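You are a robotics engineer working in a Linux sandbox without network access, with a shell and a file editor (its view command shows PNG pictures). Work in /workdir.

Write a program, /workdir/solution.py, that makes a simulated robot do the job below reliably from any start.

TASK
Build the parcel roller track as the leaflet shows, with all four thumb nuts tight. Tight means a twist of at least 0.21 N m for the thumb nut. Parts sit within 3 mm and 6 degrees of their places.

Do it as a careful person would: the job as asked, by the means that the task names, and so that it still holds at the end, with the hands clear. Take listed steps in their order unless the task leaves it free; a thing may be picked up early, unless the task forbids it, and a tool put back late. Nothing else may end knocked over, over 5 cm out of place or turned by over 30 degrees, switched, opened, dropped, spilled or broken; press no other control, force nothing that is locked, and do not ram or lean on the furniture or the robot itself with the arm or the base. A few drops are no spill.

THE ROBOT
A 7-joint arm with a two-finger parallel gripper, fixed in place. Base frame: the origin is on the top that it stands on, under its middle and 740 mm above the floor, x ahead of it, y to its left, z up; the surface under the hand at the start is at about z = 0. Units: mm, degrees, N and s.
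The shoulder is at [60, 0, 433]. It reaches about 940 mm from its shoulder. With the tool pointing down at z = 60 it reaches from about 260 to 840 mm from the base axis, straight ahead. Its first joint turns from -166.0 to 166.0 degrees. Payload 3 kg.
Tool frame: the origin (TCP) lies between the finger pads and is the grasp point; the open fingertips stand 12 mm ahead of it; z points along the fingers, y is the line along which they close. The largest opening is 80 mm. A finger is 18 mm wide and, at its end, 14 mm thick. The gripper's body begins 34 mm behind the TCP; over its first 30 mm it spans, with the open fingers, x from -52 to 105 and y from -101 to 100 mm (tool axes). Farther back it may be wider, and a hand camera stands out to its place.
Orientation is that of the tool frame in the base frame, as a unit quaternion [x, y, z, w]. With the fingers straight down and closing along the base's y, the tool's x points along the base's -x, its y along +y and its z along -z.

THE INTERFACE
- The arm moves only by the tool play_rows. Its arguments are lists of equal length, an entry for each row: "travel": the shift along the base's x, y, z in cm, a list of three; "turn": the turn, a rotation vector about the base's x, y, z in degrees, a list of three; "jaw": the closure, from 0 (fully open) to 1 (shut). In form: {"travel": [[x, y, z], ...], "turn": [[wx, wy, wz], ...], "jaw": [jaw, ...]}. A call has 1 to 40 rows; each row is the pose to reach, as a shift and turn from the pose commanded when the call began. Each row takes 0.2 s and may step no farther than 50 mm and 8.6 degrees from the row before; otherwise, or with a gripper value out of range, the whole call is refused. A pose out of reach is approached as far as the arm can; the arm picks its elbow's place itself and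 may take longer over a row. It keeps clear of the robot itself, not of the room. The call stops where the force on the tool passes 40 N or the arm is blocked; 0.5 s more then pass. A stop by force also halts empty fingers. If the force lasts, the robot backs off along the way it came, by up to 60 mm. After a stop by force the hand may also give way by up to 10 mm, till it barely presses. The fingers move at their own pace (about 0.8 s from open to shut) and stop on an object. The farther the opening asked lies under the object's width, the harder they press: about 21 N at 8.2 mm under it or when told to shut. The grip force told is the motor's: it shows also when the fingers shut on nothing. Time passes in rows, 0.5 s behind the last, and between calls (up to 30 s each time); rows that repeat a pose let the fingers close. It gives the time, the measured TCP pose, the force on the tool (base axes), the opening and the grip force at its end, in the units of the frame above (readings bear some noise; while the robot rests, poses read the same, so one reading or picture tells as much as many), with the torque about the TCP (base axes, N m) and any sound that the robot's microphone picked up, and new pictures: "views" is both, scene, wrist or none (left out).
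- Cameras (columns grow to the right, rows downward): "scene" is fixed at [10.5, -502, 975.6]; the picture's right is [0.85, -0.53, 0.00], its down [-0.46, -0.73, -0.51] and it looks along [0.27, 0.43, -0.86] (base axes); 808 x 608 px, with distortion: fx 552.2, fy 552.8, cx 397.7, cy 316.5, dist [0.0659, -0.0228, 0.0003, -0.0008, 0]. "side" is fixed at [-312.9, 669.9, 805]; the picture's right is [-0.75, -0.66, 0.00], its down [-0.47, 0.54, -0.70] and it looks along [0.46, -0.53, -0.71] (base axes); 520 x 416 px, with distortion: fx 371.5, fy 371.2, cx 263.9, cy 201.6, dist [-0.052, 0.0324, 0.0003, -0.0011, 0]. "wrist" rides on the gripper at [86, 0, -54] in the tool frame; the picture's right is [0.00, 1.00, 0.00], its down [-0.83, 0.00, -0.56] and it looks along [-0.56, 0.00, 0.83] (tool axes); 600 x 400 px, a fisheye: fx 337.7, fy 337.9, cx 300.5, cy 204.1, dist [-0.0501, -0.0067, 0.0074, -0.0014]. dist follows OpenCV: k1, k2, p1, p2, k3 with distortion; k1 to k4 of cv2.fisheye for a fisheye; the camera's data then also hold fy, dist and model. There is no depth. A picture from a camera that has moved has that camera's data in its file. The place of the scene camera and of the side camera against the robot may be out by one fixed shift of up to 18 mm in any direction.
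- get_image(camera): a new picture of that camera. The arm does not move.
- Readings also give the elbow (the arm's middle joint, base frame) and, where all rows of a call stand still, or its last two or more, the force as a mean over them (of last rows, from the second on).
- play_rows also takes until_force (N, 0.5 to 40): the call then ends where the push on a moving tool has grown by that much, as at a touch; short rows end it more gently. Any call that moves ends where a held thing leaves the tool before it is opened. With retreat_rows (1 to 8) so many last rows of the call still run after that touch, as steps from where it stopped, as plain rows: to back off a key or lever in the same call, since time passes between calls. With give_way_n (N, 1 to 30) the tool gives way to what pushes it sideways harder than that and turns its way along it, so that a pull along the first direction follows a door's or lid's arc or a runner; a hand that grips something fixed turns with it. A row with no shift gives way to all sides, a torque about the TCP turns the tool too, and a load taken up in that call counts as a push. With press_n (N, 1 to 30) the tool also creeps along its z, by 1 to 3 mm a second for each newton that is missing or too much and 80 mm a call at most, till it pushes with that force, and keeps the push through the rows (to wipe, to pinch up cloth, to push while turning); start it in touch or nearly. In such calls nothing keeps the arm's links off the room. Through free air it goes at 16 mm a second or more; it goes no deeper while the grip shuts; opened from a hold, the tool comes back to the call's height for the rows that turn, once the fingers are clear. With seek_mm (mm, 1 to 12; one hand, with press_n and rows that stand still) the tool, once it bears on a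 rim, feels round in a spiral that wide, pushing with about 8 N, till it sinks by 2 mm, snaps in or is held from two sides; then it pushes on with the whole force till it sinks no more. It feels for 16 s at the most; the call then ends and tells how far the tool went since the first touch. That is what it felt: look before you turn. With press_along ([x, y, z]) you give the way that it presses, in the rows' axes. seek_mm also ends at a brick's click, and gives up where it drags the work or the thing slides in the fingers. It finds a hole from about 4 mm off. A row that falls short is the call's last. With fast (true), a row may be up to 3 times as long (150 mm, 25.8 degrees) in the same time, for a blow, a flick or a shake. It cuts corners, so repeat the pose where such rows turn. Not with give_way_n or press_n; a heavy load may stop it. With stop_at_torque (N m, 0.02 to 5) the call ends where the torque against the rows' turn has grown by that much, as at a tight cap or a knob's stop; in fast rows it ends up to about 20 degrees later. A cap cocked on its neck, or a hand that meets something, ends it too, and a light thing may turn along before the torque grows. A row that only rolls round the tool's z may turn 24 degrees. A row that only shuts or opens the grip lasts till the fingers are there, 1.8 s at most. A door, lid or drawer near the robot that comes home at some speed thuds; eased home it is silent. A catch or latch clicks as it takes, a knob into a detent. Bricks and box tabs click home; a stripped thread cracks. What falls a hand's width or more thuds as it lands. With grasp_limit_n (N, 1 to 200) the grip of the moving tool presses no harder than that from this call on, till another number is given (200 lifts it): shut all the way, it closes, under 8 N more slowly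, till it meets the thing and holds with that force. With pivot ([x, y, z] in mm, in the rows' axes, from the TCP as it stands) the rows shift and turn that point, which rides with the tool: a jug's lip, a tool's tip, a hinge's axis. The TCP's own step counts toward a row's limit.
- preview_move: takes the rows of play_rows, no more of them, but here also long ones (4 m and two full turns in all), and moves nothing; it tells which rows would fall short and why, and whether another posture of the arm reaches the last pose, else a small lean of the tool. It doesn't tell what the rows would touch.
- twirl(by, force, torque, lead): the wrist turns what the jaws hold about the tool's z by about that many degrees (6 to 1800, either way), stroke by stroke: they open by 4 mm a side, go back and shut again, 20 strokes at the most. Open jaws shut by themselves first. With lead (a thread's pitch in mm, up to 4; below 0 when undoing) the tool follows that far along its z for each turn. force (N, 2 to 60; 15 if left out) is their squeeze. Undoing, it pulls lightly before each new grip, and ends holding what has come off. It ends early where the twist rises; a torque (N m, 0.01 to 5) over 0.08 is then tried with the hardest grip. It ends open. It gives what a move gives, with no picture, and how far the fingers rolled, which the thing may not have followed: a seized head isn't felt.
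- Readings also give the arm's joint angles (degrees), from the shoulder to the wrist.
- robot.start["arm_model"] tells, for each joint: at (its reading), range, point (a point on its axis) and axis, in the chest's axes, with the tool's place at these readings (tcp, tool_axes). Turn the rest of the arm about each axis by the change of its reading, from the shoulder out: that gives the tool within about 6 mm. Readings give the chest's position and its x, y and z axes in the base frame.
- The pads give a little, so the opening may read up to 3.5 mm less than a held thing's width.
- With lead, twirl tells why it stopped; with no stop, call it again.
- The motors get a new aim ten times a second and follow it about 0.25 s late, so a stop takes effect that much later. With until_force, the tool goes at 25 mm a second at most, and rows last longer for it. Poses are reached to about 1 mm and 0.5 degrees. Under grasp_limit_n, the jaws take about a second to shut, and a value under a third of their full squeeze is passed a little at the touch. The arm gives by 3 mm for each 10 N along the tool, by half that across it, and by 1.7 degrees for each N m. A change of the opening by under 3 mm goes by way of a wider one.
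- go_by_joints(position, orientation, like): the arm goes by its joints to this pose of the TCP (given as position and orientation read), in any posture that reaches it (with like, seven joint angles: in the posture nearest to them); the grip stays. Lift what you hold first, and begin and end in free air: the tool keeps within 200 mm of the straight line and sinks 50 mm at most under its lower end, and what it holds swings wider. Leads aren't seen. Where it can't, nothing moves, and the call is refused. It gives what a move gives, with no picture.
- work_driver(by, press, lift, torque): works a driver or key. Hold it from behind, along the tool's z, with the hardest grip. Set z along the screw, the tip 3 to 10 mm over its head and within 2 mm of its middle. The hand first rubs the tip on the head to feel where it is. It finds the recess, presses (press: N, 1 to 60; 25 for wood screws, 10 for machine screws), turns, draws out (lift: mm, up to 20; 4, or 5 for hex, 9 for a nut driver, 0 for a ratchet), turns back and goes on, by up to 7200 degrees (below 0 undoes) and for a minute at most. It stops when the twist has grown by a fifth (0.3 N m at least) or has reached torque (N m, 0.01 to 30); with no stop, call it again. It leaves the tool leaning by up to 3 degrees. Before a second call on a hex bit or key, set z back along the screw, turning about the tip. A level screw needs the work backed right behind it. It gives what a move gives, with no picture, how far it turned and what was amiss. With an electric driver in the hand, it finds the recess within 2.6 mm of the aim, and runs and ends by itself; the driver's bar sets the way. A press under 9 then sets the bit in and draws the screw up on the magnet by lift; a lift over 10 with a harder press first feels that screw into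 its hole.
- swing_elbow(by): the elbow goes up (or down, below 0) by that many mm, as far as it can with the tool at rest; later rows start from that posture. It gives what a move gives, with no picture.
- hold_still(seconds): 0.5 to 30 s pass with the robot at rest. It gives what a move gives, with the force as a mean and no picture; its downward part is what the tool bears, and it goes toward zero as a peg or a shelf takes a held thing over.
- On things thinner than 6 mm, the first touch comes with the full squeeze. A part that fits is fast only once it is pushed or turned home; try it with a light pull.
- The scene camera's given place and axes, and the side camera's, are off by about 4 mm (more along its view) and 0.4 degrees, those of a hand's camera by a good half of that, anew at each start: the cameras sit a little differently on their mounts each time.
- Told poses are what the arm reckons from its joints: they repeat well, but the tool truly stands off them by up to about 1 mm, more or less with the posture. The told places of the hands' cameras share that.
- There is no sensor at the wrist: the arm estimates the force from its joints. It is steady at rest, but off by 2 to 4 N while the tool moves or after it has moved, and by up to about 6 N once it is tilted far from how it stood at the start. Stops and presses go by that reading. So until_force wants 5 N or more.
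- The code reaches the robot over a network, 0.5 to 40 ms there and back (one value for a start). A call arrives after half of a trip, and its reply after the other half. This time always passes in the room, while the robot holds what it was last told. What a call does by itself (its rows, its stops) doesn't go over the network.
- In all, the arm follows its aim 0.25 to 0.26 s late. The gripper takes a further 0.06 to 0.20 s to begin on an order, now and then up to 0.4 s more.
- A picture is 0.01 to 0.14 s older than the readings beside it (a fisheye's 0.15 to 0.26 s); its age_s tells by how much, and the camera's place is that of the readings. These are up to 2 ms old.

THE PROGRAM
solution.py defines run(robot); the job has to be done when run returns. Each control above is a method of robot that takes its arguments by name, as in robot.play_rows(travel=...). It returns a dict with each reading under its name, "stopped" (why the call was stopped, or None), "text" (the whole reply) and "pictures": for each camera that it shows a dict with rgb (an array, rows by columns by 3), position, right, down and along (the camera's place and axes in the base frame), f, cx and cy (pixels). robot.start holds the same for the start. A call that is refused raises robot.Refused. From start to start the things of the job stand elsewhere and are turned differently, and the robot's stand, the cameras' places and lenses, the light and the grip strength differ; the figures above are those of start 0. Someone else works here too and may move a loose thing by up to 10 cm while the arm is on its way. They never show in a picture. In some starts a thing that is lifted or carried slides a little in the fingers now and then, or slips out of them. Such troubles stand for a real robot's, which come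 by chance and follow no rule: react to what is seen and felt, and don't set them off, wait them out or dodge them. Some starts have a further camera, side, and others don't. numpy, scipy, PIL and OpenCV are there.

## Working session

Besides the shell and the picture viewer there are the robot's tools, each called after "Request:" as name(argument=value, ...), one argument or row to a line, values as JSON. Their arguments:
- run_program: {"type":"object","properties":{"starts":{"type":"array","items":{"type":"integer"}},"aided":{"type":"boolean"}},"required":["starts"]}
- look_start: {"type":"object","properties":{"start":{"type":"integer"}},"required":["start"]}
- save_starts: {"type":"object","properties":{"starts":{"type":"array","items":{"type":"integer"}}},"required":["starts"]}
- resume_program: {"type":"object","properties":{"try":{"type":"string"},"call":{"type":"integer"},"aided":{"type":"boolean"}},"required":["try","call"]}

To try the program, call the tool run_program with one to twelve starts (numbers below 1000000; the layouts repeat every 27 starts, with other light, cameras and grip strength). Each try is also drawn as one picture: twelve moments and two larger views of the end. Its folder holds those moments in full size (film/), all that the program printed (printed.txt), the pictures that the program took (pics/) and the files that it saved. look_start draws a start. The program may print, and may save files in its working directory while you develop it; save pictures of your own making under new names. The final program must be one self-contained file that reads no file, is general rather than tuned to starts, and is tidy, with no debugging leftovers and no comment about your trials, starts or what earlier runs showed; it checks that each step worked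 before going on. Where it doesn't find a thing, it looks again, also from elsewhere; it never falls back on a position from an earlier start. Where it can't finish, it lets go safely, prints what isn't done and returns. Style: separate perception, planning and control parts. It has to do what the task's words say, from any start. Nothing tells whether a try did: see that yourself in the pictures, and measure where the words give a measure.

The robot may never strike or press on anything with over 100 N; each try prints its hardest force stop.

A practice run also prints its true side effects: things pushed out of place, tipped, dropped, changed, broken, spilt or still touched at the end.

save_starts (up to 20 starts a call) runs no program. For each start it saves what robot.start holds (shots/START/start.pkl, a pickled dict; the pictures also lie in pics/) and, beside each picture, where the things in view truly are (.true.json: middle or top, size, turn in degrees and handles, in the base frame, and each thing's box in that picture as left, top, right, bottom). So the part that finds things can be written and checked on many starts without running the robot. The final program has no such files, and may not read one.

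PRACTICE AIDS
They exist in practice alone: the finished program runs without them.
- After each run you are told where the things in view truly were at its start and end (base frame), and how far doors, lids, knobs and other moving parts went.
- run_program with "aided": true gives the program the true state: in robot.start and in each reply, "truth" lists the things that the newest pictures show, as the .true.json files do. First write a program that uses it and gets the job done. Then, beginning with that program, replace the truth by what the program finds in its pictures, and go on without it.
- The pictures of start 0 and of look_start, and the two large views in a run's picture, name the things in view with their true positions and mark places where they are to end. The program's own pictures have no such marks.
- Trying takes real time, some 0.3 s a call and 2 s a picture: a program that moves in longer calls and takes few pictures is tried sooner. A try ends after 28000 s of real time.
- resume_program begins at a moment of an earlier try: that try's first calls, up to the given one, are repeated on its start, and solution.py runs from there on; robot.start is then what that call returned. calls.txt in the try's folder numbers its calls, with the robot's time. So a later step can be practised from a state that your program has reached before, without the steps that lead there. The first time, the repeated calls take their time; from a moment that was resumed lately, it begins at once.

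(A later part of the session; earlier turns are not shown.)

View /workdir/v/sc0.png

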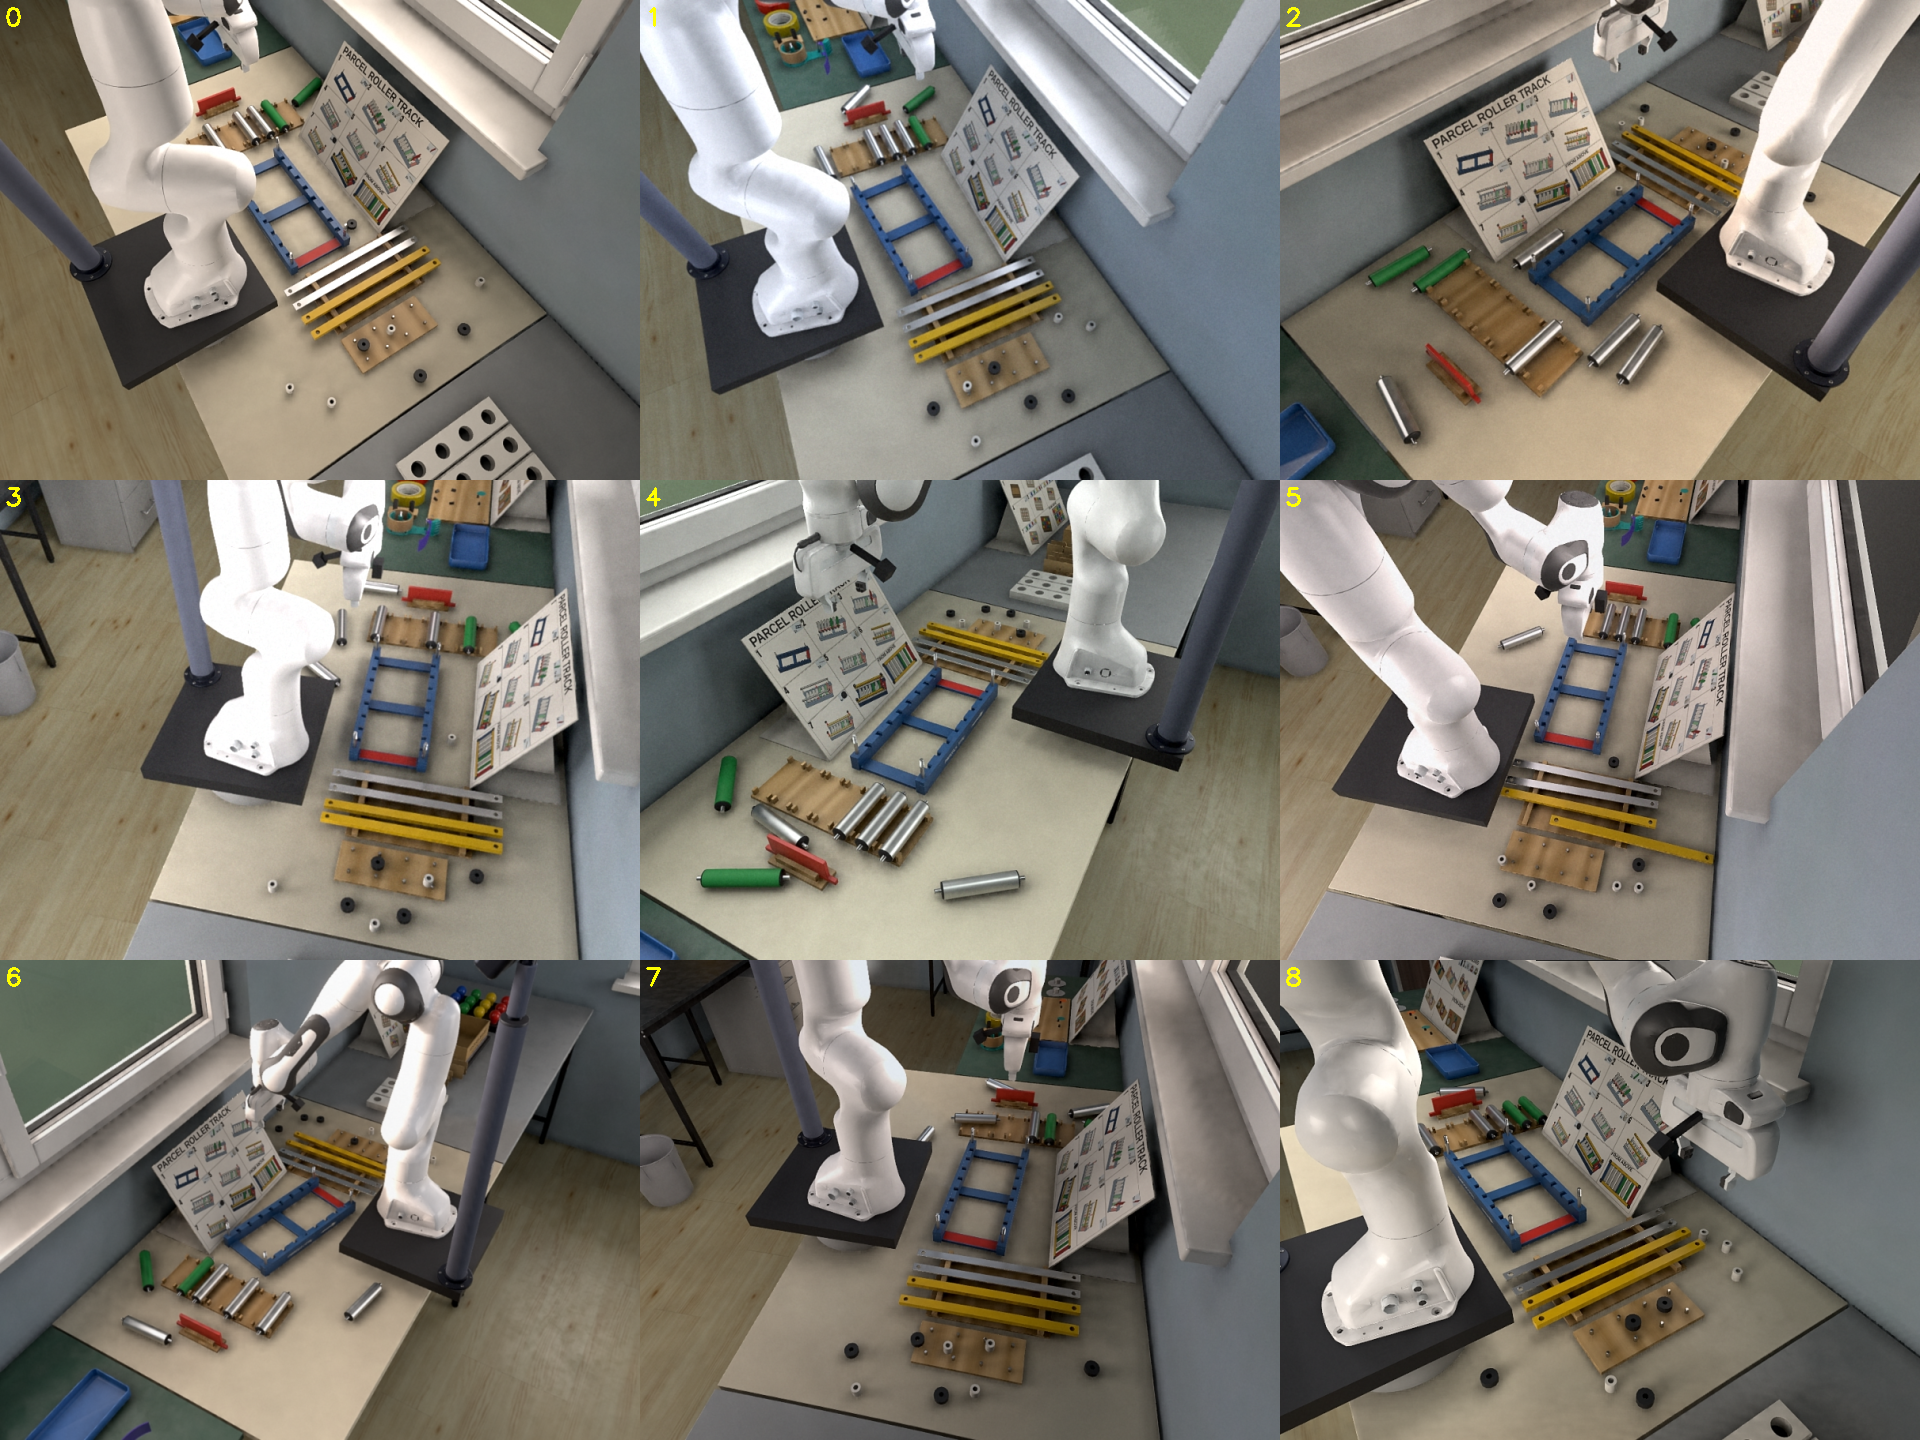

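View /workdir/v/sc1.png

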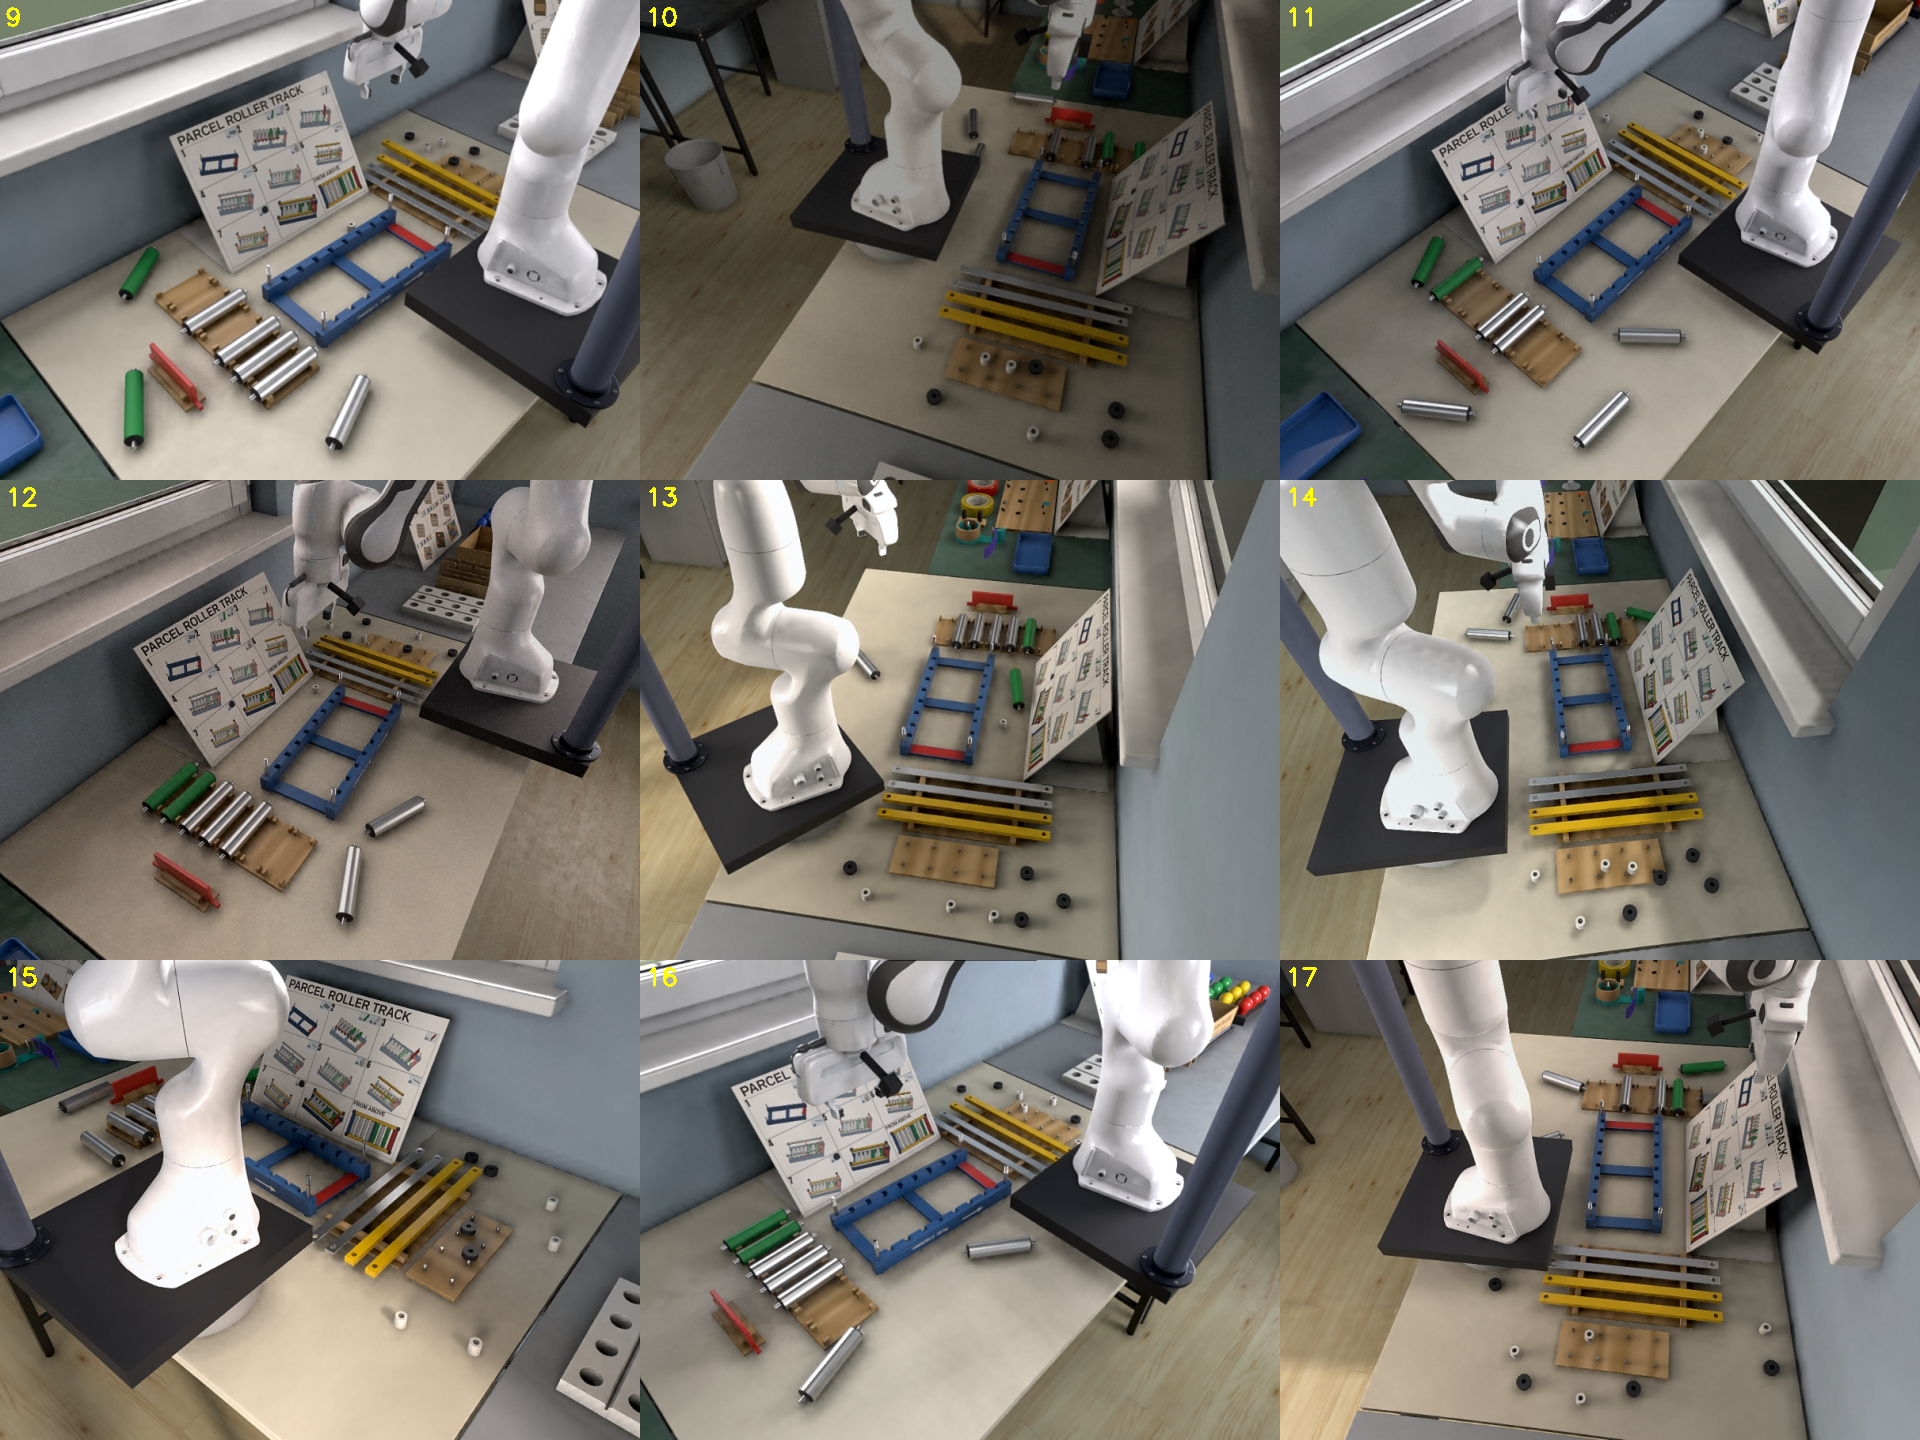

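View /workdir/v/sc2.png

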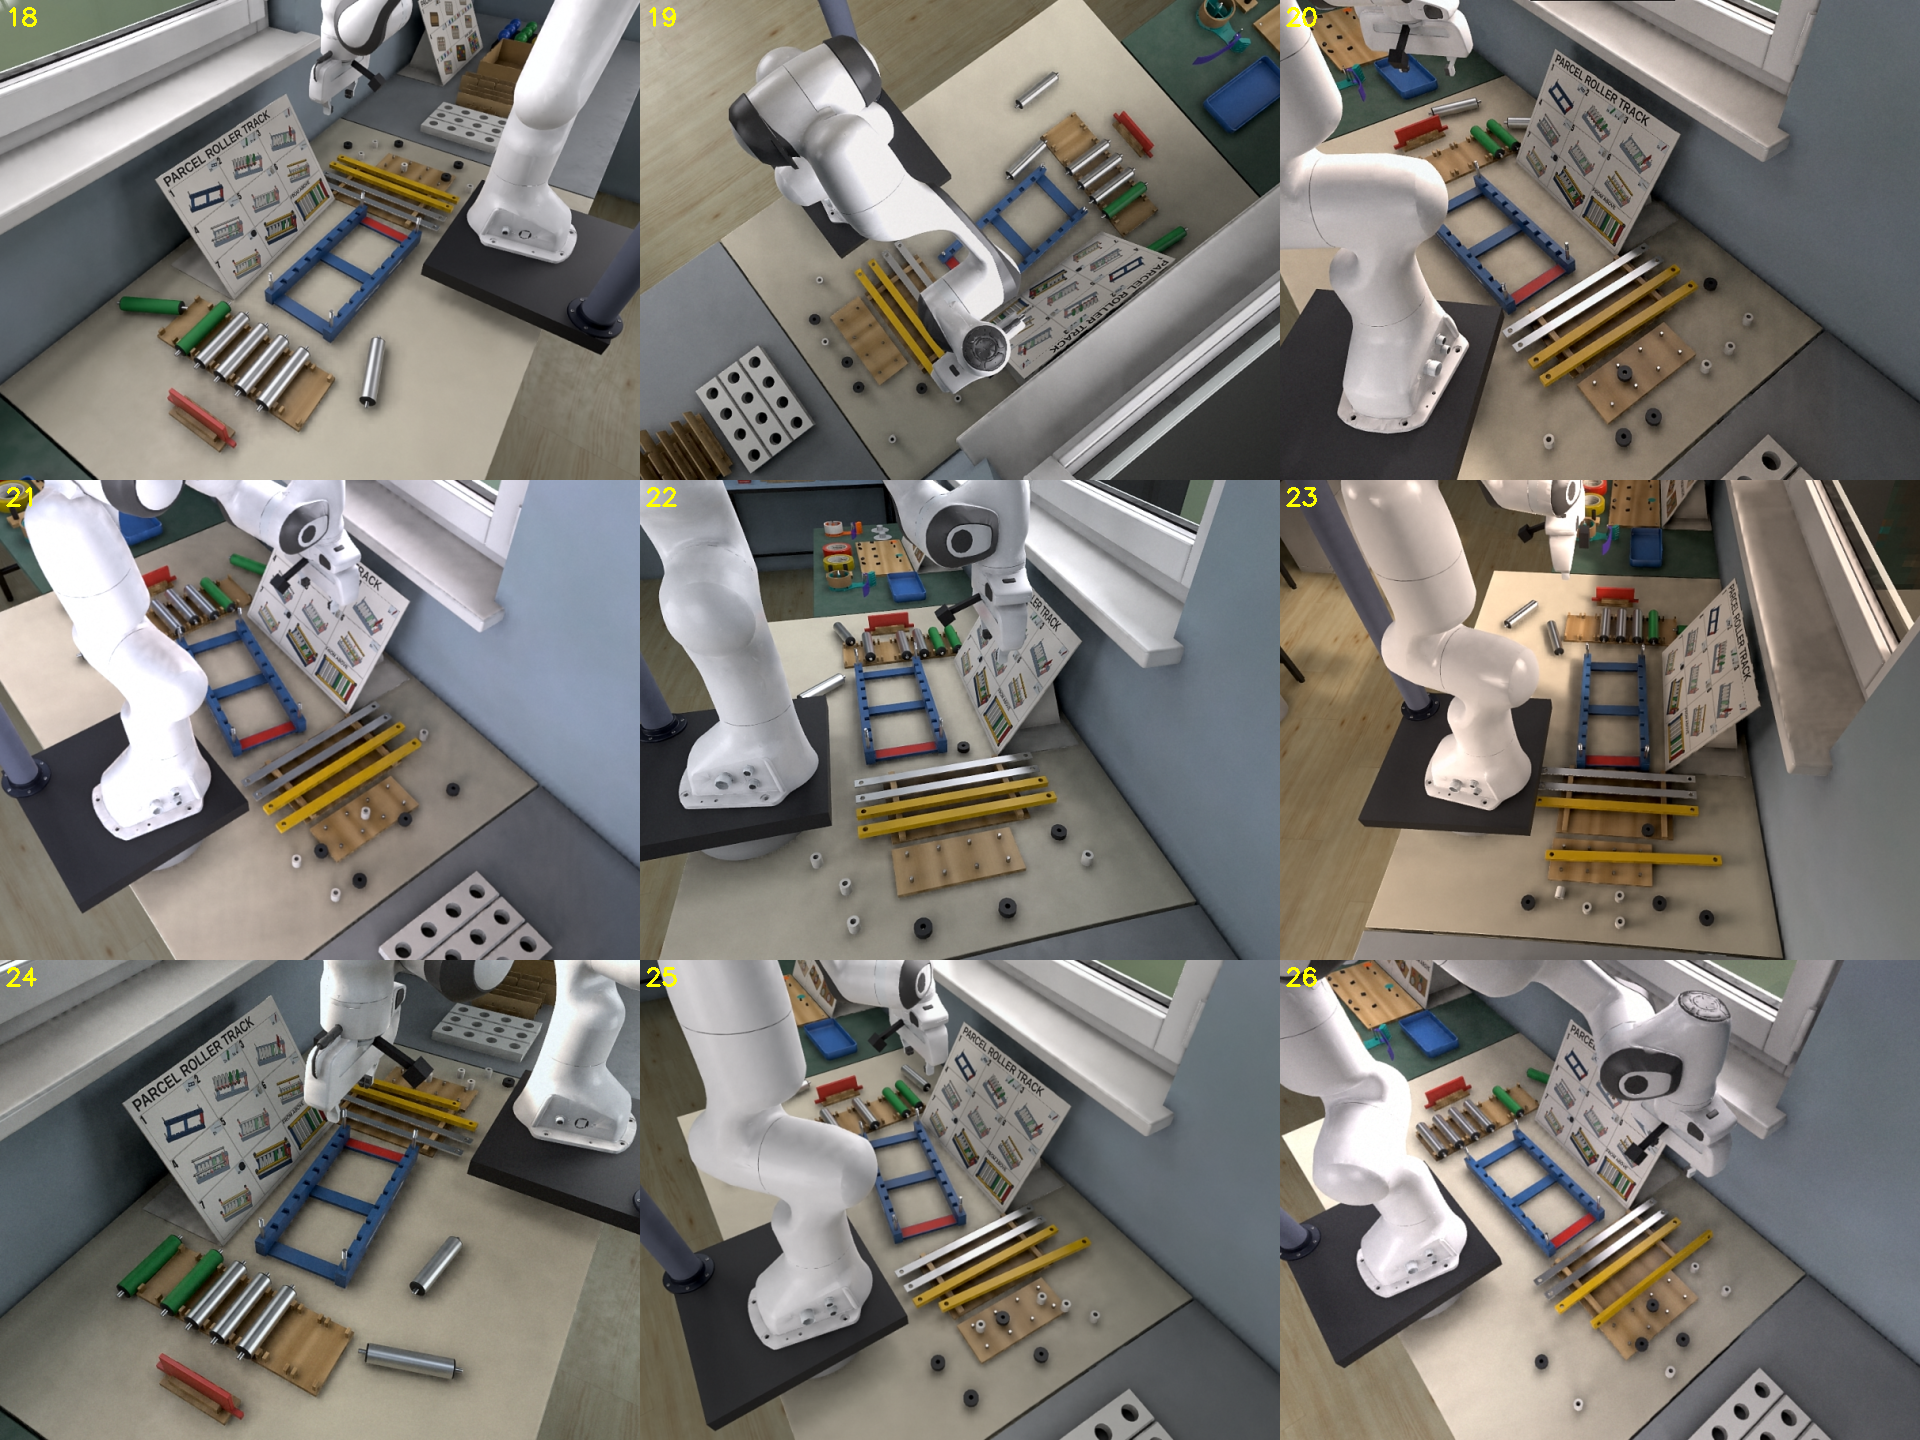

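```bash
cd /workdir; python3 - <<'E'
import pickle,json,numpy as np
for i in range(40):
    seen={}
    for c in ['scene','wrist','side']:
        try: d=json.load(open(f'shots/{i}/pics/000_{c}.true.json'))
        except: continue
        for t in d['things']:
            seen[(t['name'],tuple(t['centre']))]=t
    if i>=27 and i not in (27,28): continue
    print('---',i)
    for n in sorted(set(k[0] for k in seen)):
        print('  ',n,' '.join(f"({t['centre'][0]:.0f},{t['centre'][1]:.0f},{t['centre'][2]:.0f}|{t['yaw']:.0f}{'|T%d'%t['tilt'] if t['tilt'] else ''})" for k,t in seen.items() if k[0]==n))
E
```

```text
--- 0
   brake roller (460,450,23|0) (606,499,15|113)
   end stop (335,590,33|-90)
   guide rail (370,-176,24|0) (370,-218,24|0)
   keeper bar (370,-92,20|0) (370,-134,20|0)
   spacer (612,-312,10|106) (144,-360,10|-75) (347,-298,18|135)
   steel roller (93,267,15|166) (260,450,23|0) (65,454,15|-20) (360,450,23|0) (410,450,23|0)
   track frame (315,135,45|-90)
--- 1
   brake roller (460,450,23|0) (516,602,15|116)
   end stop (335,590,33|-90)
   guide rail (370,-176,24|0) (369,-212,24|0)
   keeper bar (370,-92,20|0) (370,-134,20|0)
   spacer (265,-311,18|62) (236,-414,10|165) (588,-301,10|-62)
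   steel roller (328,687,15|-52) (158,451,15|3) (310,450,23|0) (360,450,23|0) (410,450,23|0)
   track frame (302,137,45|-84)
--- 2
   brake roller (630,504,15|-7) (551,451,15|0)
   end stop (335,590,33|-90)
   guide rail (370,-176,24|0) (370,-218,24|0)
   keeper bar (370,-92,20|0) (370,-134,20|0)
   spacer (426,-3,10|100) (595,-216,10|106) (568,-269,10|56)
   steel roller (97,322,15|7) (260,450,23|0) (355,693,15|78) (438,267,15|177) (155,331,15|0)
   track frame (304,156,45|-91)
--- 3
   brake roller (460,550,23|0) (606,568,15|28)
   end stop (335,690,33|-90)
   guide rail (370,-82,24|0) (370,-118,24|0)
   keeper bar (370,8,20|0) (370,-34,20|0)
   spacer (418,-216,18|-76) (330,-325,10|-98) (438,167,10|-141)
   steel roller (210,550,23|0) (178,730,15|88) (87,337,15|52) (360,550,23|0) (110,522,15|-170)
   track frame (300,245,45|-90)
--- 4
   brake roller (596,611,15|41) (400,756,15|-62)
   end stop (335,690,33|-90)
   guide rail (370,-76,24|0) (368,-116,24|0)
   keeper bar (370,8,20|0) (370,-34,20|0)
   spacer (309,-274,10|2) (480,-190,10|-157) (375,-212,18|-10)
   steel roller (210,550,23|0) (260,550,23|0) (310,550,23|0) (40,582,15|-52) (424,646,15|81)
   track frame (323,265,45|-88)
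--- 5
   brake roller (556,608,15|27) (460,600,23|0)
   end stop (285,740,33|-90)
   guide rail (320,-26,24|0) (455,-72,22|0|T5)
   keeper bar (320,58,20|0) (318,16,20|2)
   spacer (190,-178,18|-176) (267,-213,10|-31) (490,-167,10|81)
   steel roller (17,478,15|-48) (159,668,22|-180|T6) (260,600,23|0) (310,600,23|0) (360,600,23|0)
   track frame (252,318,45|-90)
--- 6
   brake roller (460,450,23|0) (594,496,15|-135)
   end stop (335,590,33|-90)
   guide rail (370,-176,24|0) (370,-220,24|-3)
   keeper bar (370,-92,20|0) (370,-134,20|0)
   spacer (343,-388,10|11) (153,-351,10|-67) (97,-346,10|146)
   steel roller (210,450,23|0) (29,295,15|170) (310,450,23|0) (462,648,15|-87) (410,450,23|0)
   track frame (342,145,45|-105)
--- 7
   brake roller (460,450,23|0) (626,487,15|-115|T104)
   end stop (335,590,33|-90)
   guide rail (370,-176,24|0) (367,-225,24|0)
   keeper bar (370,-92,20|0) (370,-134,20|0)
   spacer (384,-288,18|103) (155,-418,10|16) (369,-377,10|-114)
   steel roller (227,458,23|98) (85,321,15|-13) (289,664,15|-120) (578,586,15|117) (410,450,23|0)
   track frame (308,139,45|-94)
--- 8
   brake roller (460,550,23|0) (510,550,23|0)
   end stop (335,690,33|-90)
   guide rail (370,-76,24|0) (370,-118,24|0)
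   keeper bar (370,8,20|0) (370,-34,20|0)
   spacer (239,-270,10|-134) (585,-91,10|-173) (566,-206,10|49)
   steel roller (210,550,23|0) (385,772,15|-118) (119,358,15|-50) (360,550,23|0) (410,550,23|0)
   track frame (312,261,45|-88)
--- 9
   brake roller (611,493,15|35) (336,668,15|60)
   end stop (335,590,33|-90)
   guide rail (370,-176,24|0) (410,-232,24|178)
   keeper bar (370,-92,20|0) (369,-134,20|0)
   spacer (500,-364,10|-7) (192,-287,10|145) (510,-313,10|-72)
   steel roller (210,450,23|0) (260,450,23|0) (310,450,23|0) (85,420,15|-158) (410,450,23|0)
   track frame (297,170,45|-91)
--- 10
   brake roller (461,473,23|2) (550,462,15|2|T1)
   end stop (335,590,33|-90)
   guide rail (370,-176,24|0) (370,-218,24|0)
   keeper bar (375,-93,20|0) (368,-132,20|1)
   spacer (302,-294,18|-155) (353,-295,18|-86) (415,-400,10|-72)
   steel roller (49,496,15|-163|T73) (201,700,15|-89) (310,450,23|0) (111,317,15|3) (409,439,23|0)
   track frame (355,147,45|-93)
--- 11
   brake roller (602,558,15|-151) (510,550,23|0)
   end stop (335,690,33|-90)
   guide rail (370,-76,24|0) (371,-119,24|1)
   keeper bar (370,8,20|0) (370,-34,20|0)
   spacer (346,-175,18|178) (266,-321,10|90) (392,-223,18|-159)
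   steel roller (303,782,15|124) (49,583,15|-2) (310,550,23|0) (360,550,23|0) (96,375,15|130)
   track frame (300,245,45|-90)
--- 12
   brake roller (460,650,23|0) (510,650,23|0)
   end stop (335,790,33|-90)
   guide rail (370,24,24|0) (370,-18,24|0)
   keeper bar (367,108,20|1) (370,66,20|0)
   spacer (442,195,10|117) (582,-111,10|-138) (448,-89,18|78)
   steel roller (91,635,15|21) (83,461,15|-25) (310,650,23|0) (360,650,23|0) (410,650,23|0)
   track frame (283,353,45|-86)
--- 13
   brake roller (785,134,23|-45) (621,-8,15|-36)
   end stop (796,322,33|-135)
   guide rail (279,-245,24|-45) (249,-274,24|-45)
   keeper bar (338,-185,20|-45) (308,-215,20|-45)
   spacer (179,-471,10|77) (124,-406,10|-130) (3,-289,10|-107)
   steel roller (347,317,15|178) (635,268,23|-45) (679,240,23|-45) (714,205,23|-45) (750,170,23|-45)
   track frame (446,47,45|-136)
--- 14
   brake roller (460,600,23|0) (577,662,15|60)
   end stop (335,740,33|-90)
   guide rail (370,-26,24|0) (371,-65,24|0)
   keeper bar (370,58,20|0) (370,16,20|0)
   spacer (334,-156,18|-120) (194,-157,10|23) (274,-255,10|-156)
   steel roller (74,623,15|78) (147,755,15|163) (17,349,15|-82) (360,600,23|0) (410,600,23|0)
   track frame (346,317,45|-89)
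--- 15
   brake roller (460,450,23|0) (585,422,19|69|T4)
   end stop (335,590,33|-90)
   guide rail (370,-176,24|0) (370,-218,24|0)
   keeper bar (370,-92,20|0) (370,-134,20|0)
   spacer (563,-368,10|-103) (174,-411,10|140) (458,-414,10|42)
   steel roller (210,448,23|0) (260,450,23|0) (310,450,23|0) (128,433,15|-4) (236,655,15|-87)
   track frame (346,138,45|-94)
--- 16
   brake roller (460,600,23|0) (510,600,23|0)
   end stop (335,740,33|-90)
   guide rail (370,-26,24|0) (367,-78,24|-1)
   keeper bar (370,58,20|0) (370,16,20|0)
   spacer (464,-215,10|-131) (405,-161,18|-170) (376,-257,10|160)
   steel roller (151,666,15|16|T15) (119,278,15|-36) (310,600,23|0) (360,600,23|0) (410,600,23|0)
   track frame (317,302,45|-96)
--- 17
   brake roller (410,500,23|0) (483,657,15|104)
   end stop (285,640,33|-90)
   guide rail (320,-126,24|0) (320,-168,24|0)
   keeper bar (318,-47,20|0) (320,-84,20|0)
   spacer (245,-351,10|91) (591,-175,10|98) (106,-280,10|82)
   steel roller (67,543,15|69) (40,277,15|-58) (260,500,23|0) (540,509,19|99|T4) (360,500,23|0)
   track frame (285,214,45|92)
--- 18
   brake roller (460,550,23|0) (591,567,19|115|T4)
   end stop (335,690,33|-90)
   guide rail (370,-76,24|0) (370,-118,24|0)
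   keeper bar (370,8,20|0) (370,-34,20|0)
   spacer (510,-261,10|-49) (375,-188,18|42) (184,-205,10|-4)
   steel roller (133,441,15|-160) (260,550,23|0) (310,550,23|0) (360,550,23|0) (410,550,23|0)
   track frame (309,239,45|-94)
--- 19
   brake roller (460,550,23|0) (610,555,15|-5)
   end stop (335,690,33|-90)
   guide rail (370,-76,24|0) (370,-118,24|0)
   keeper bar (370,8,20|0) (370,-34,20|0)
   spacer (283,-288,10|-33) (597,-108,10|178) (576,-293,10|-116)
   steel roller (76,566,15|2) (214,419,15|-173) (310,550,23|0) (360,550,23|0) (410,550,23|0)
   track frame (356,258,45|-85)
--- 20
   brake roller (714,63,23|-45) (750,28,23|-45)
   end stop (725,251,33|-135)
   guide rail (207,-321,24|-45) (173,-353,24|-47)
   keeper bar (267,-256,20|-45) (237,-285,20|-46)
   spacer (-48,-247,10|89) (121,-510,10|156) (165,-555,10|-43)
   steel roller (537,240,23|-45) (256,173,15|-24) (415,259,15|-44) (870,201,15|32) (824,-34,15|-174)
   track frame (380,-40,45|-132)
--- 21
   brake roller (460,500,23|0) (606,555,15|24)
   end stop (335,640,33|-90)
   guide rail (370,-126,24|0) (367,-178,24|-1)
   keeper bar (370,-42,20|0) (370,-84,20|0)
   spacer (346,-249,18|-43) (173,-248,10|-52) (584,-167,10|42)
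   steel roller (145,495,20|74|T4) (148,668,15|-170) (310,500,23|0) (360,515,23|-1) (410,500,23|0)
   track frame (333,203,45|-101)
--- 22
   brake roller (460,550,23|0) (510,550,23|0)
   end stop (335,690,33|-90)
   guide rail (370,-76,24|0) (370,-118,24|0)
   keeper bar (370,8,20|0) (370,-34,20|0)
   spacer (112,-149,10|-21) (158,-211,10|34) (167,-279,10|30)
   steel roller (194,668,19|15|T4) (259,565,23|0) (124,379,15|129) (360,550,23|0) (410,550,23|0)
   track frame (300,261,45|-90)
--- 23
   brake roller (410,600,23|0) (547,594,19|-86|T4)
   end stop (285,740,33|-90)
   guide rail (319,-27,24|0) (362,-140,14|-178)
   keeper bar (320,58,20|0) (320,16,20|0)
   spacer (216,-221,8|-7|T90) (273,-248,10|166) (339,-270,10|-61)
   steel roller (-11,644,15|-33) (110,540,15|18) (260,600,23|0) (310,600,23|0) (360,600,23|0)
   track frame (302,268,45|-88)
--- 24
   brake roller (460,650,23|0) (550,655,15|-1)
   end stop (335,790,33|-90)
   guide rail (374,15,24|0) (432,-29,24|3)
   keeper bar (370,108,20|0) (366,57,20|-2)
   spacer (241,-225,10|-54) (299,-190,10|-96) (258,-144,18|42)
   steel roller (90,594,15|109) (122,404,15|172) (310,650,23|0) (360,650,23|0) (410,650,23|0)
   track frame (339,345,45|-86)
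--- 25
   brake roller (460,550,23|0) (510,563,23|0)
   end stop (335,690,33|-90)
   guide rail (370,-76,24|0) (410,-127,24|175)
   keeper bar (370,8,20|0) (370,-34,20|0)
   spacer (446,-239,18|-145) (483,-285,10|131) (274,-186,18|-127)
   steel roller (32,503,15|-92) (260,550,23|0) (208,777,15|103) (360,550,23|0) (575,641,15|5)
   track frame (347,256,45|-102)
--- 26
   brake roller (460,350,23|0) (615,370,15|22)
   end stop (335,490,33|-90)
   guide rail (370,-276,24|0) (411,-347,15|0|T68)
   keeper bar (370,-192,20|0) (370,-234,20|0)
   spacer (108,-450,10|-80) (290,-519,10|35) (498,-388,10|74)
   steel roller (210,350,23|0) (260,350,23|0) (310,350,23|0) (360,350,23|0) (34,314,15|15)
   track frame (333,36,45|-88)
--- 27
   brake roller (460,450,23|0) (606,499,15|113)
   end stop (335,590,33|-90)
   guide rail (370,-176,24|0) (370,-218,24|0)
   keeper bar (370,-92,20|0) (370,-134,20|0)
   spacer (612,-312,10|106) (144,-360,10|-75) (347,-298,18|135)
   steel roller (93,267,15|166) (260,450,23|0) (65,454,15|-20) (360,450,23|0) (410,450,23|0)
   track frame (315,135,45|-90)
--- 28
   brake roller (460,450,23|0) (516,602,15|116)
   end stop (335,590,33|-90)
   guide rail (370,-176,24|0) (369,-212,24|0)
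   keeper bar (370,-92,20|0) (370,-134,20|0)
   spacer (265,-311,18|62) (236,-414,10|165) (588,-301,10|-62)
   steel roller (328,687,15|-52) (158,451,15|3) (310,450,23|0) (360,450,23|0) (410,450,23|0)
   track frame (302,137,45|-84)
```

```bash
cd /workdir; python3 - <<'E'
import pickle,json,numpy as np,cv2
ims=[]
for i in range(27):
    s=pickle.load(open(f'shots/{i}/start.pkl','rb'))
    im=s['pictures']['wrist']['rgb'].copy()
    cv2.putText(im,str(i),(5,25),0,0.8,(255,255,0),2)
    ims.append(im)
for k in range(3):
    m=np.vstack([np.hstack(ims[k*9+r*3:k*9+r*3+3]) for r in range(3)])
    cv2.imwrite(f'v/wr{k}.png',m[:,:,::-1])
E
```

```text
(no output)
```

View /workdir/v/wr2.png

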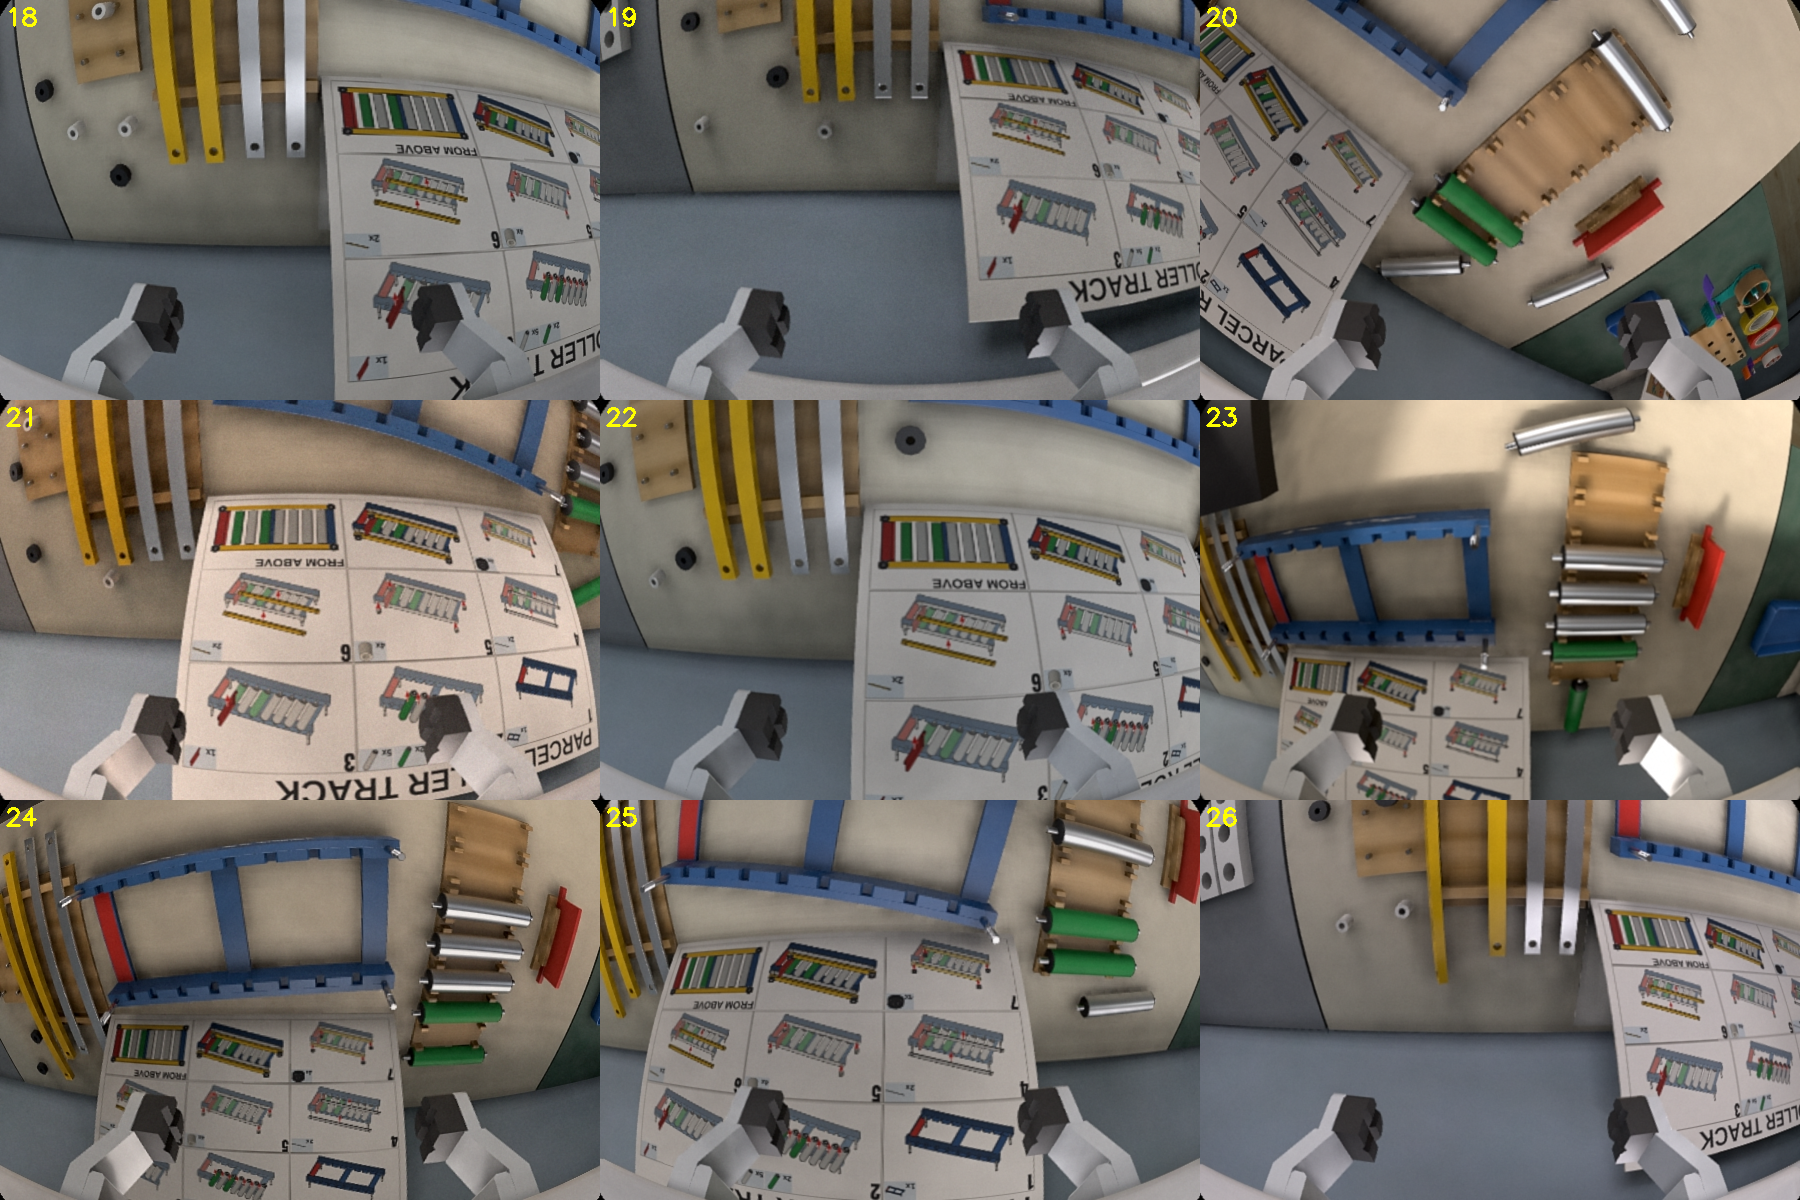

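```bash
cd /workdir; mkdir -p dev; cat > dev/geo.py <<'E'
import numpy as np, cv2, json, pickle
class Cam:
    def __init__(s,p):
        s.pos=np.array(p['position'],float)
        R=np.array([p['right'],p['down'],p['along']],float).T
        u,_,vt=np.linalg.svd(R); s.R=u@vt
        s.K=np.array([[p['f'],0,p['cx']],[0,p.get('fy',p['f']),p['cy']],[0,0,1.]])
        s.dist=np.array(p.get('dist',[0,0,0,0,0]),float); s.fish=p.get('model')=='fisheye'
        s.rgb=p.get('rgb')
    def proj(s,P):
        P=np.asarray(P,float); q=(P.reshape(-1,3)-s.pos)@s.R
        if s.fish:
            r=np.hypot(q[:,0],q[:,1]); t=np.arctan2(r,q[:,2]); k=s.dist; t2=t*t
            td=t*(1+t2*(k[0]+t2*(k[1]+t2*(k[2]+t2*k[3])))); f=td/np.maximum(r,1e-9)
            x=q[:,0]*f; y=q[:,1]*f
        else:
            a=q[:,0]/q[:,2]; b=q[:,1]/q[:,2]; r2=a*a+b*b; k=s.dist
            d=1+r2*(k[0]+r2*(k[1]+r2*k[4]))
            x=a*d+2*k[2]*a*b+k[3]*(r2+2*a*a); y=b*d+k[2]*(r2+2*b*b)+2*k[3]*a*b
        return np.stack([x*s.K[0,0]+s.K[0,2],y*s.K[1,1]+s.K[1,2]],-1).reshape(P.shape[:-1]+(2,))
    def ray(s,uv):
        uv=np.asarray(uv,float); p=uv.reshape(-1,1,2)
        n=(cv2.fisheye.undistortPoints(p,s.K,s.dist) if s.fish else cv2.undistortPoints(p,s.K,s.dist)).reshape(-1,2)
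        d=np.c_[n,np.ones(len(n))]@s.R.T
        return (d/np.linalg.norm(d,axis=1,keepdims=True)).reshape(uv.shape[:-1]+(3,))
    def hit(s,uv,z):
        d=s.ray(uv); return s.pos+d*((z-s.pos[2])/d[...,2])[...,None]
def tri(obs):
    A=np.zeros((3,3));b=np.zeros(3)
    for c,uv in obs:
        d=c.ray(uv);M=np.eye(3)-np.outer(d,d);A+=M;b+=M@c.pos
    P=np.linalg.solve(A,b); return P,[float(np.linalg.norm(c.proj(P)-uv)) for c,uv in obs]
def shot(i,c='scene'):
    return Cam(pickle.load(open(f'/workdir/shots/{i}/start.pkl','rb'))['pictures'][c])
def load(path):
    p=json.load(open(path.replace('.png','.json'))); p['rgb']=cv2.imread(path)[:,:,::-1].copy(); return Cam(p)
def ortho(c,x0,x1,y0,y1,z,res=1.0):
    X,Y=np.meshgrid(np.arange(x1,x0,-res),np.arange(y1,y0,-res),indexing='ij')
    uv=c.proj(np.stack([X,Y,np.full(X.shape,float(z))],-1)).astype(np.float32)
    return cv2.remap(c.rgb,uv[...,0],uv[...,1],cv2.INTER_CUBIC)
def save(n,im): cv2.imwrite('/workdir/v/'+n+'.png',np.ascontiguousarray(im[:,:,::-1]))
E
cd dev; python3 - <<'E'
from geo import *
# starts with same table offset: 0,1,2,6,7,9,10,15
k=808/640
def o(i,x,y):
    r,c=divmod(i%9,3); return (shot(i),np.array([(x-c*640)*k,(y-r*480)*k]))
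print('leaflet TL',tri([o(0,345,41),o(1,991,65),o(2,1423,140),o(9,169,133)]))
print('leaflet TR',tri([o(0,448,140),o(1,1077,176),o(2,1572,60),o(9,329,71),o(15,449,1019)]))
print('leaflet BR',tri([o(0,381,232),o(1,1006,263),o(2,1615,176),o(9,368,189),o(15,393,1164),o(7,1050,1267)]))
print('leaflet BL',tri([o(2,1497,262),o(9,232,274),o(6,208,1254)]))
print('sill end top',tri([o(0,548,163),o(1,1172,204),o(15,568,995)]))
print('sill end front top',tri([o(0,524,172),o(1,1148,217),o(15,560,1000)]))
print('plate corner FR',tri([o(0,277,302),o(1,883,323),o(7,896,1237),o(15,312,1223)]))
print('plate corner BR',tri([o(0,124,385),o(1,713,387),o(7,748,1210),o(15,132,1383)]))
print('plate corner FL',tri([o(2,1658,284),o(9,406,292),o(6,340,1247)]))
print('table corner',shot(0).hit(np.array([547,314])*k,0),shot(9).hit(np.array([1,316])*k,0),shot(0).hit(np.array([66,130])*k,0))
E
```

```text
leaflet TL (array([641.32662001, 355.90436652, 259.12042322]), [2.4286618817542642, 0.8572318266780097, 0.5546740422788448, 3.687973932113178])
leaflet TR (array([631.89968824, -58.46569836, 262.07845108]), [3.69246054653668, 1.9087435557112535, 1.0064117664806567, 7.336649589204759, 5.443282678115971])
leaflet BR (array([ 4.88658501e+02, -5.72103000e+01,  3.18987786e-01]), [5.314151907811222, 3.1266448079821347, 4.924381857584097, 3.3691318706009388, 5.526894418117675, 3.4167153343805583])
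leaflet BL (array([519.87154615, 330.10487256, -46.17736941]), [0.5403313531867017, 3.3575147739561775, 2.752071740775047])
sill end top (array([ 696.9693517 , -242.10470327,  334.81625118]), [5.423491709641674, 4.027354584770874, 2.2884718085020146])
sill end front top (array([ 633.33130158, -246.95821703,  344.7732907 ]), [2.1421882604014577, 1.6905092646831197, 0.7537687022940369])
plate corner FR (array([ 147.91201221, -129.3548644 ,  107.26678706]), [0.899100808501654, 3.6504398163476024, 0.9954391332929843, 5.887115013568574])
plate corner BR (array([-192.17213705, -121.79922197,   96.9064672 ]), [5.383629004516164, 1.5707018574761054, 5.211660129787435, 14.405472896522548])
plate corner FL (array([155.32078445, 198.39450339,  66.9246146 ]), [0.23795645825505768, 0.6218737292989671, 0.4602969717929946])
table corner [ 6.91338658e+02 -4.47828506e+02 -1.13686838e-13] [679.86992038 744.72003327   0.        ] [-88.4910425  752.94105193   0.        ]
```

```bash
cd /workdir; cat > dev/mini.py <<'E'
import numpy as np
from scipy.spatial.transform import Rotation as Rot
DOWN=Rot.from_quat([0,1,0,0])
CAM=np.array([86.,0,-54]); ALONG=np.array([-0.5624,0,0.8268])
def ori(yaw=0,pitch=0):
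    return Rot.from_euler('z',yaw,degrees=True)*Rot.from_euler('y',pitch,degrees=True)*DOWN
class Arm:
    def __init__(s,robot):
        s.r=robot; s.last=robot.start; s.jaw=0
    @property
    def p(s): return np.array(s.last['position'])
    @property
    def R(s): return Rot.from_quat(s.last['orientation'])
    def go(s,p,R=None,jaw=None,step=40,hold=0,show=True,**kw):
        if jaw is not None: s.jaw=jaw
        d=np.array(p,float)-s.p
        w=(R*s.R.inv()).as_rotvec(degrees=True) if R is not None else np.zeros(3)
        n=int(max(1,np.ceil(np.linalg.norm(d)/step),np.ceil(np.linalg.norm(w)/8)))
        t=list(np.arange(1,n+1)/n)+[1]*hold
        s.last=s.r.play_rows(travel=[(d*k/10).tolist() for k in t],turn=[(w*k).tolist() for k in t],jaw=[s.jaw]*len(t),**kw)
        if show: print('go',np.round(p,1),'->',s.last['position'],s.last['orientation'],s.last['stopped'],s.last['ft_force'],s.last['finger_gap'],s.last['joint angles'],s.last['time_s'])
        return s.last
    def look(s,target,dist,yaw=0,pitch=0):
        R=ori(yaw,pitch); p=np.array(target)-R.apply(ALONG)*dist-R.apply(CAM)
        s.go(p,R,hold=2,views='wrist')
E
cat dev/mini.py > solution.py; cat >> solution.py <<'E'
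def run(robot):
    a=Arm(robot)
    a.go([330,280,300],ori())
    for z in (195,120,45):
        for y in ((280,150,20) if z!=120 else (20,150,280)):
            a.look([488+z*0.565,y,z],175,0,-26 if z>50 else -15)
    print(a.last['text'])
    a.go([330,135,260],ori())
    a.look([315,135,30],330,0,20)
    a.look([390,300,50],190,0,0)
    a.look([390,-30,50],190,0,0)
    a.go([330,-100,250],ori())
    a.look([350,-300,10],200,0,0)
    a.look([520,-160,20],180,0,0)
    a.go([330,100,250],ori())
    a.go([330,450,250],ori())
    a.look([335,590,30],190,90,0)
    a.look([360,450,20],190,0,0)
E
```

```text
(no output)
```

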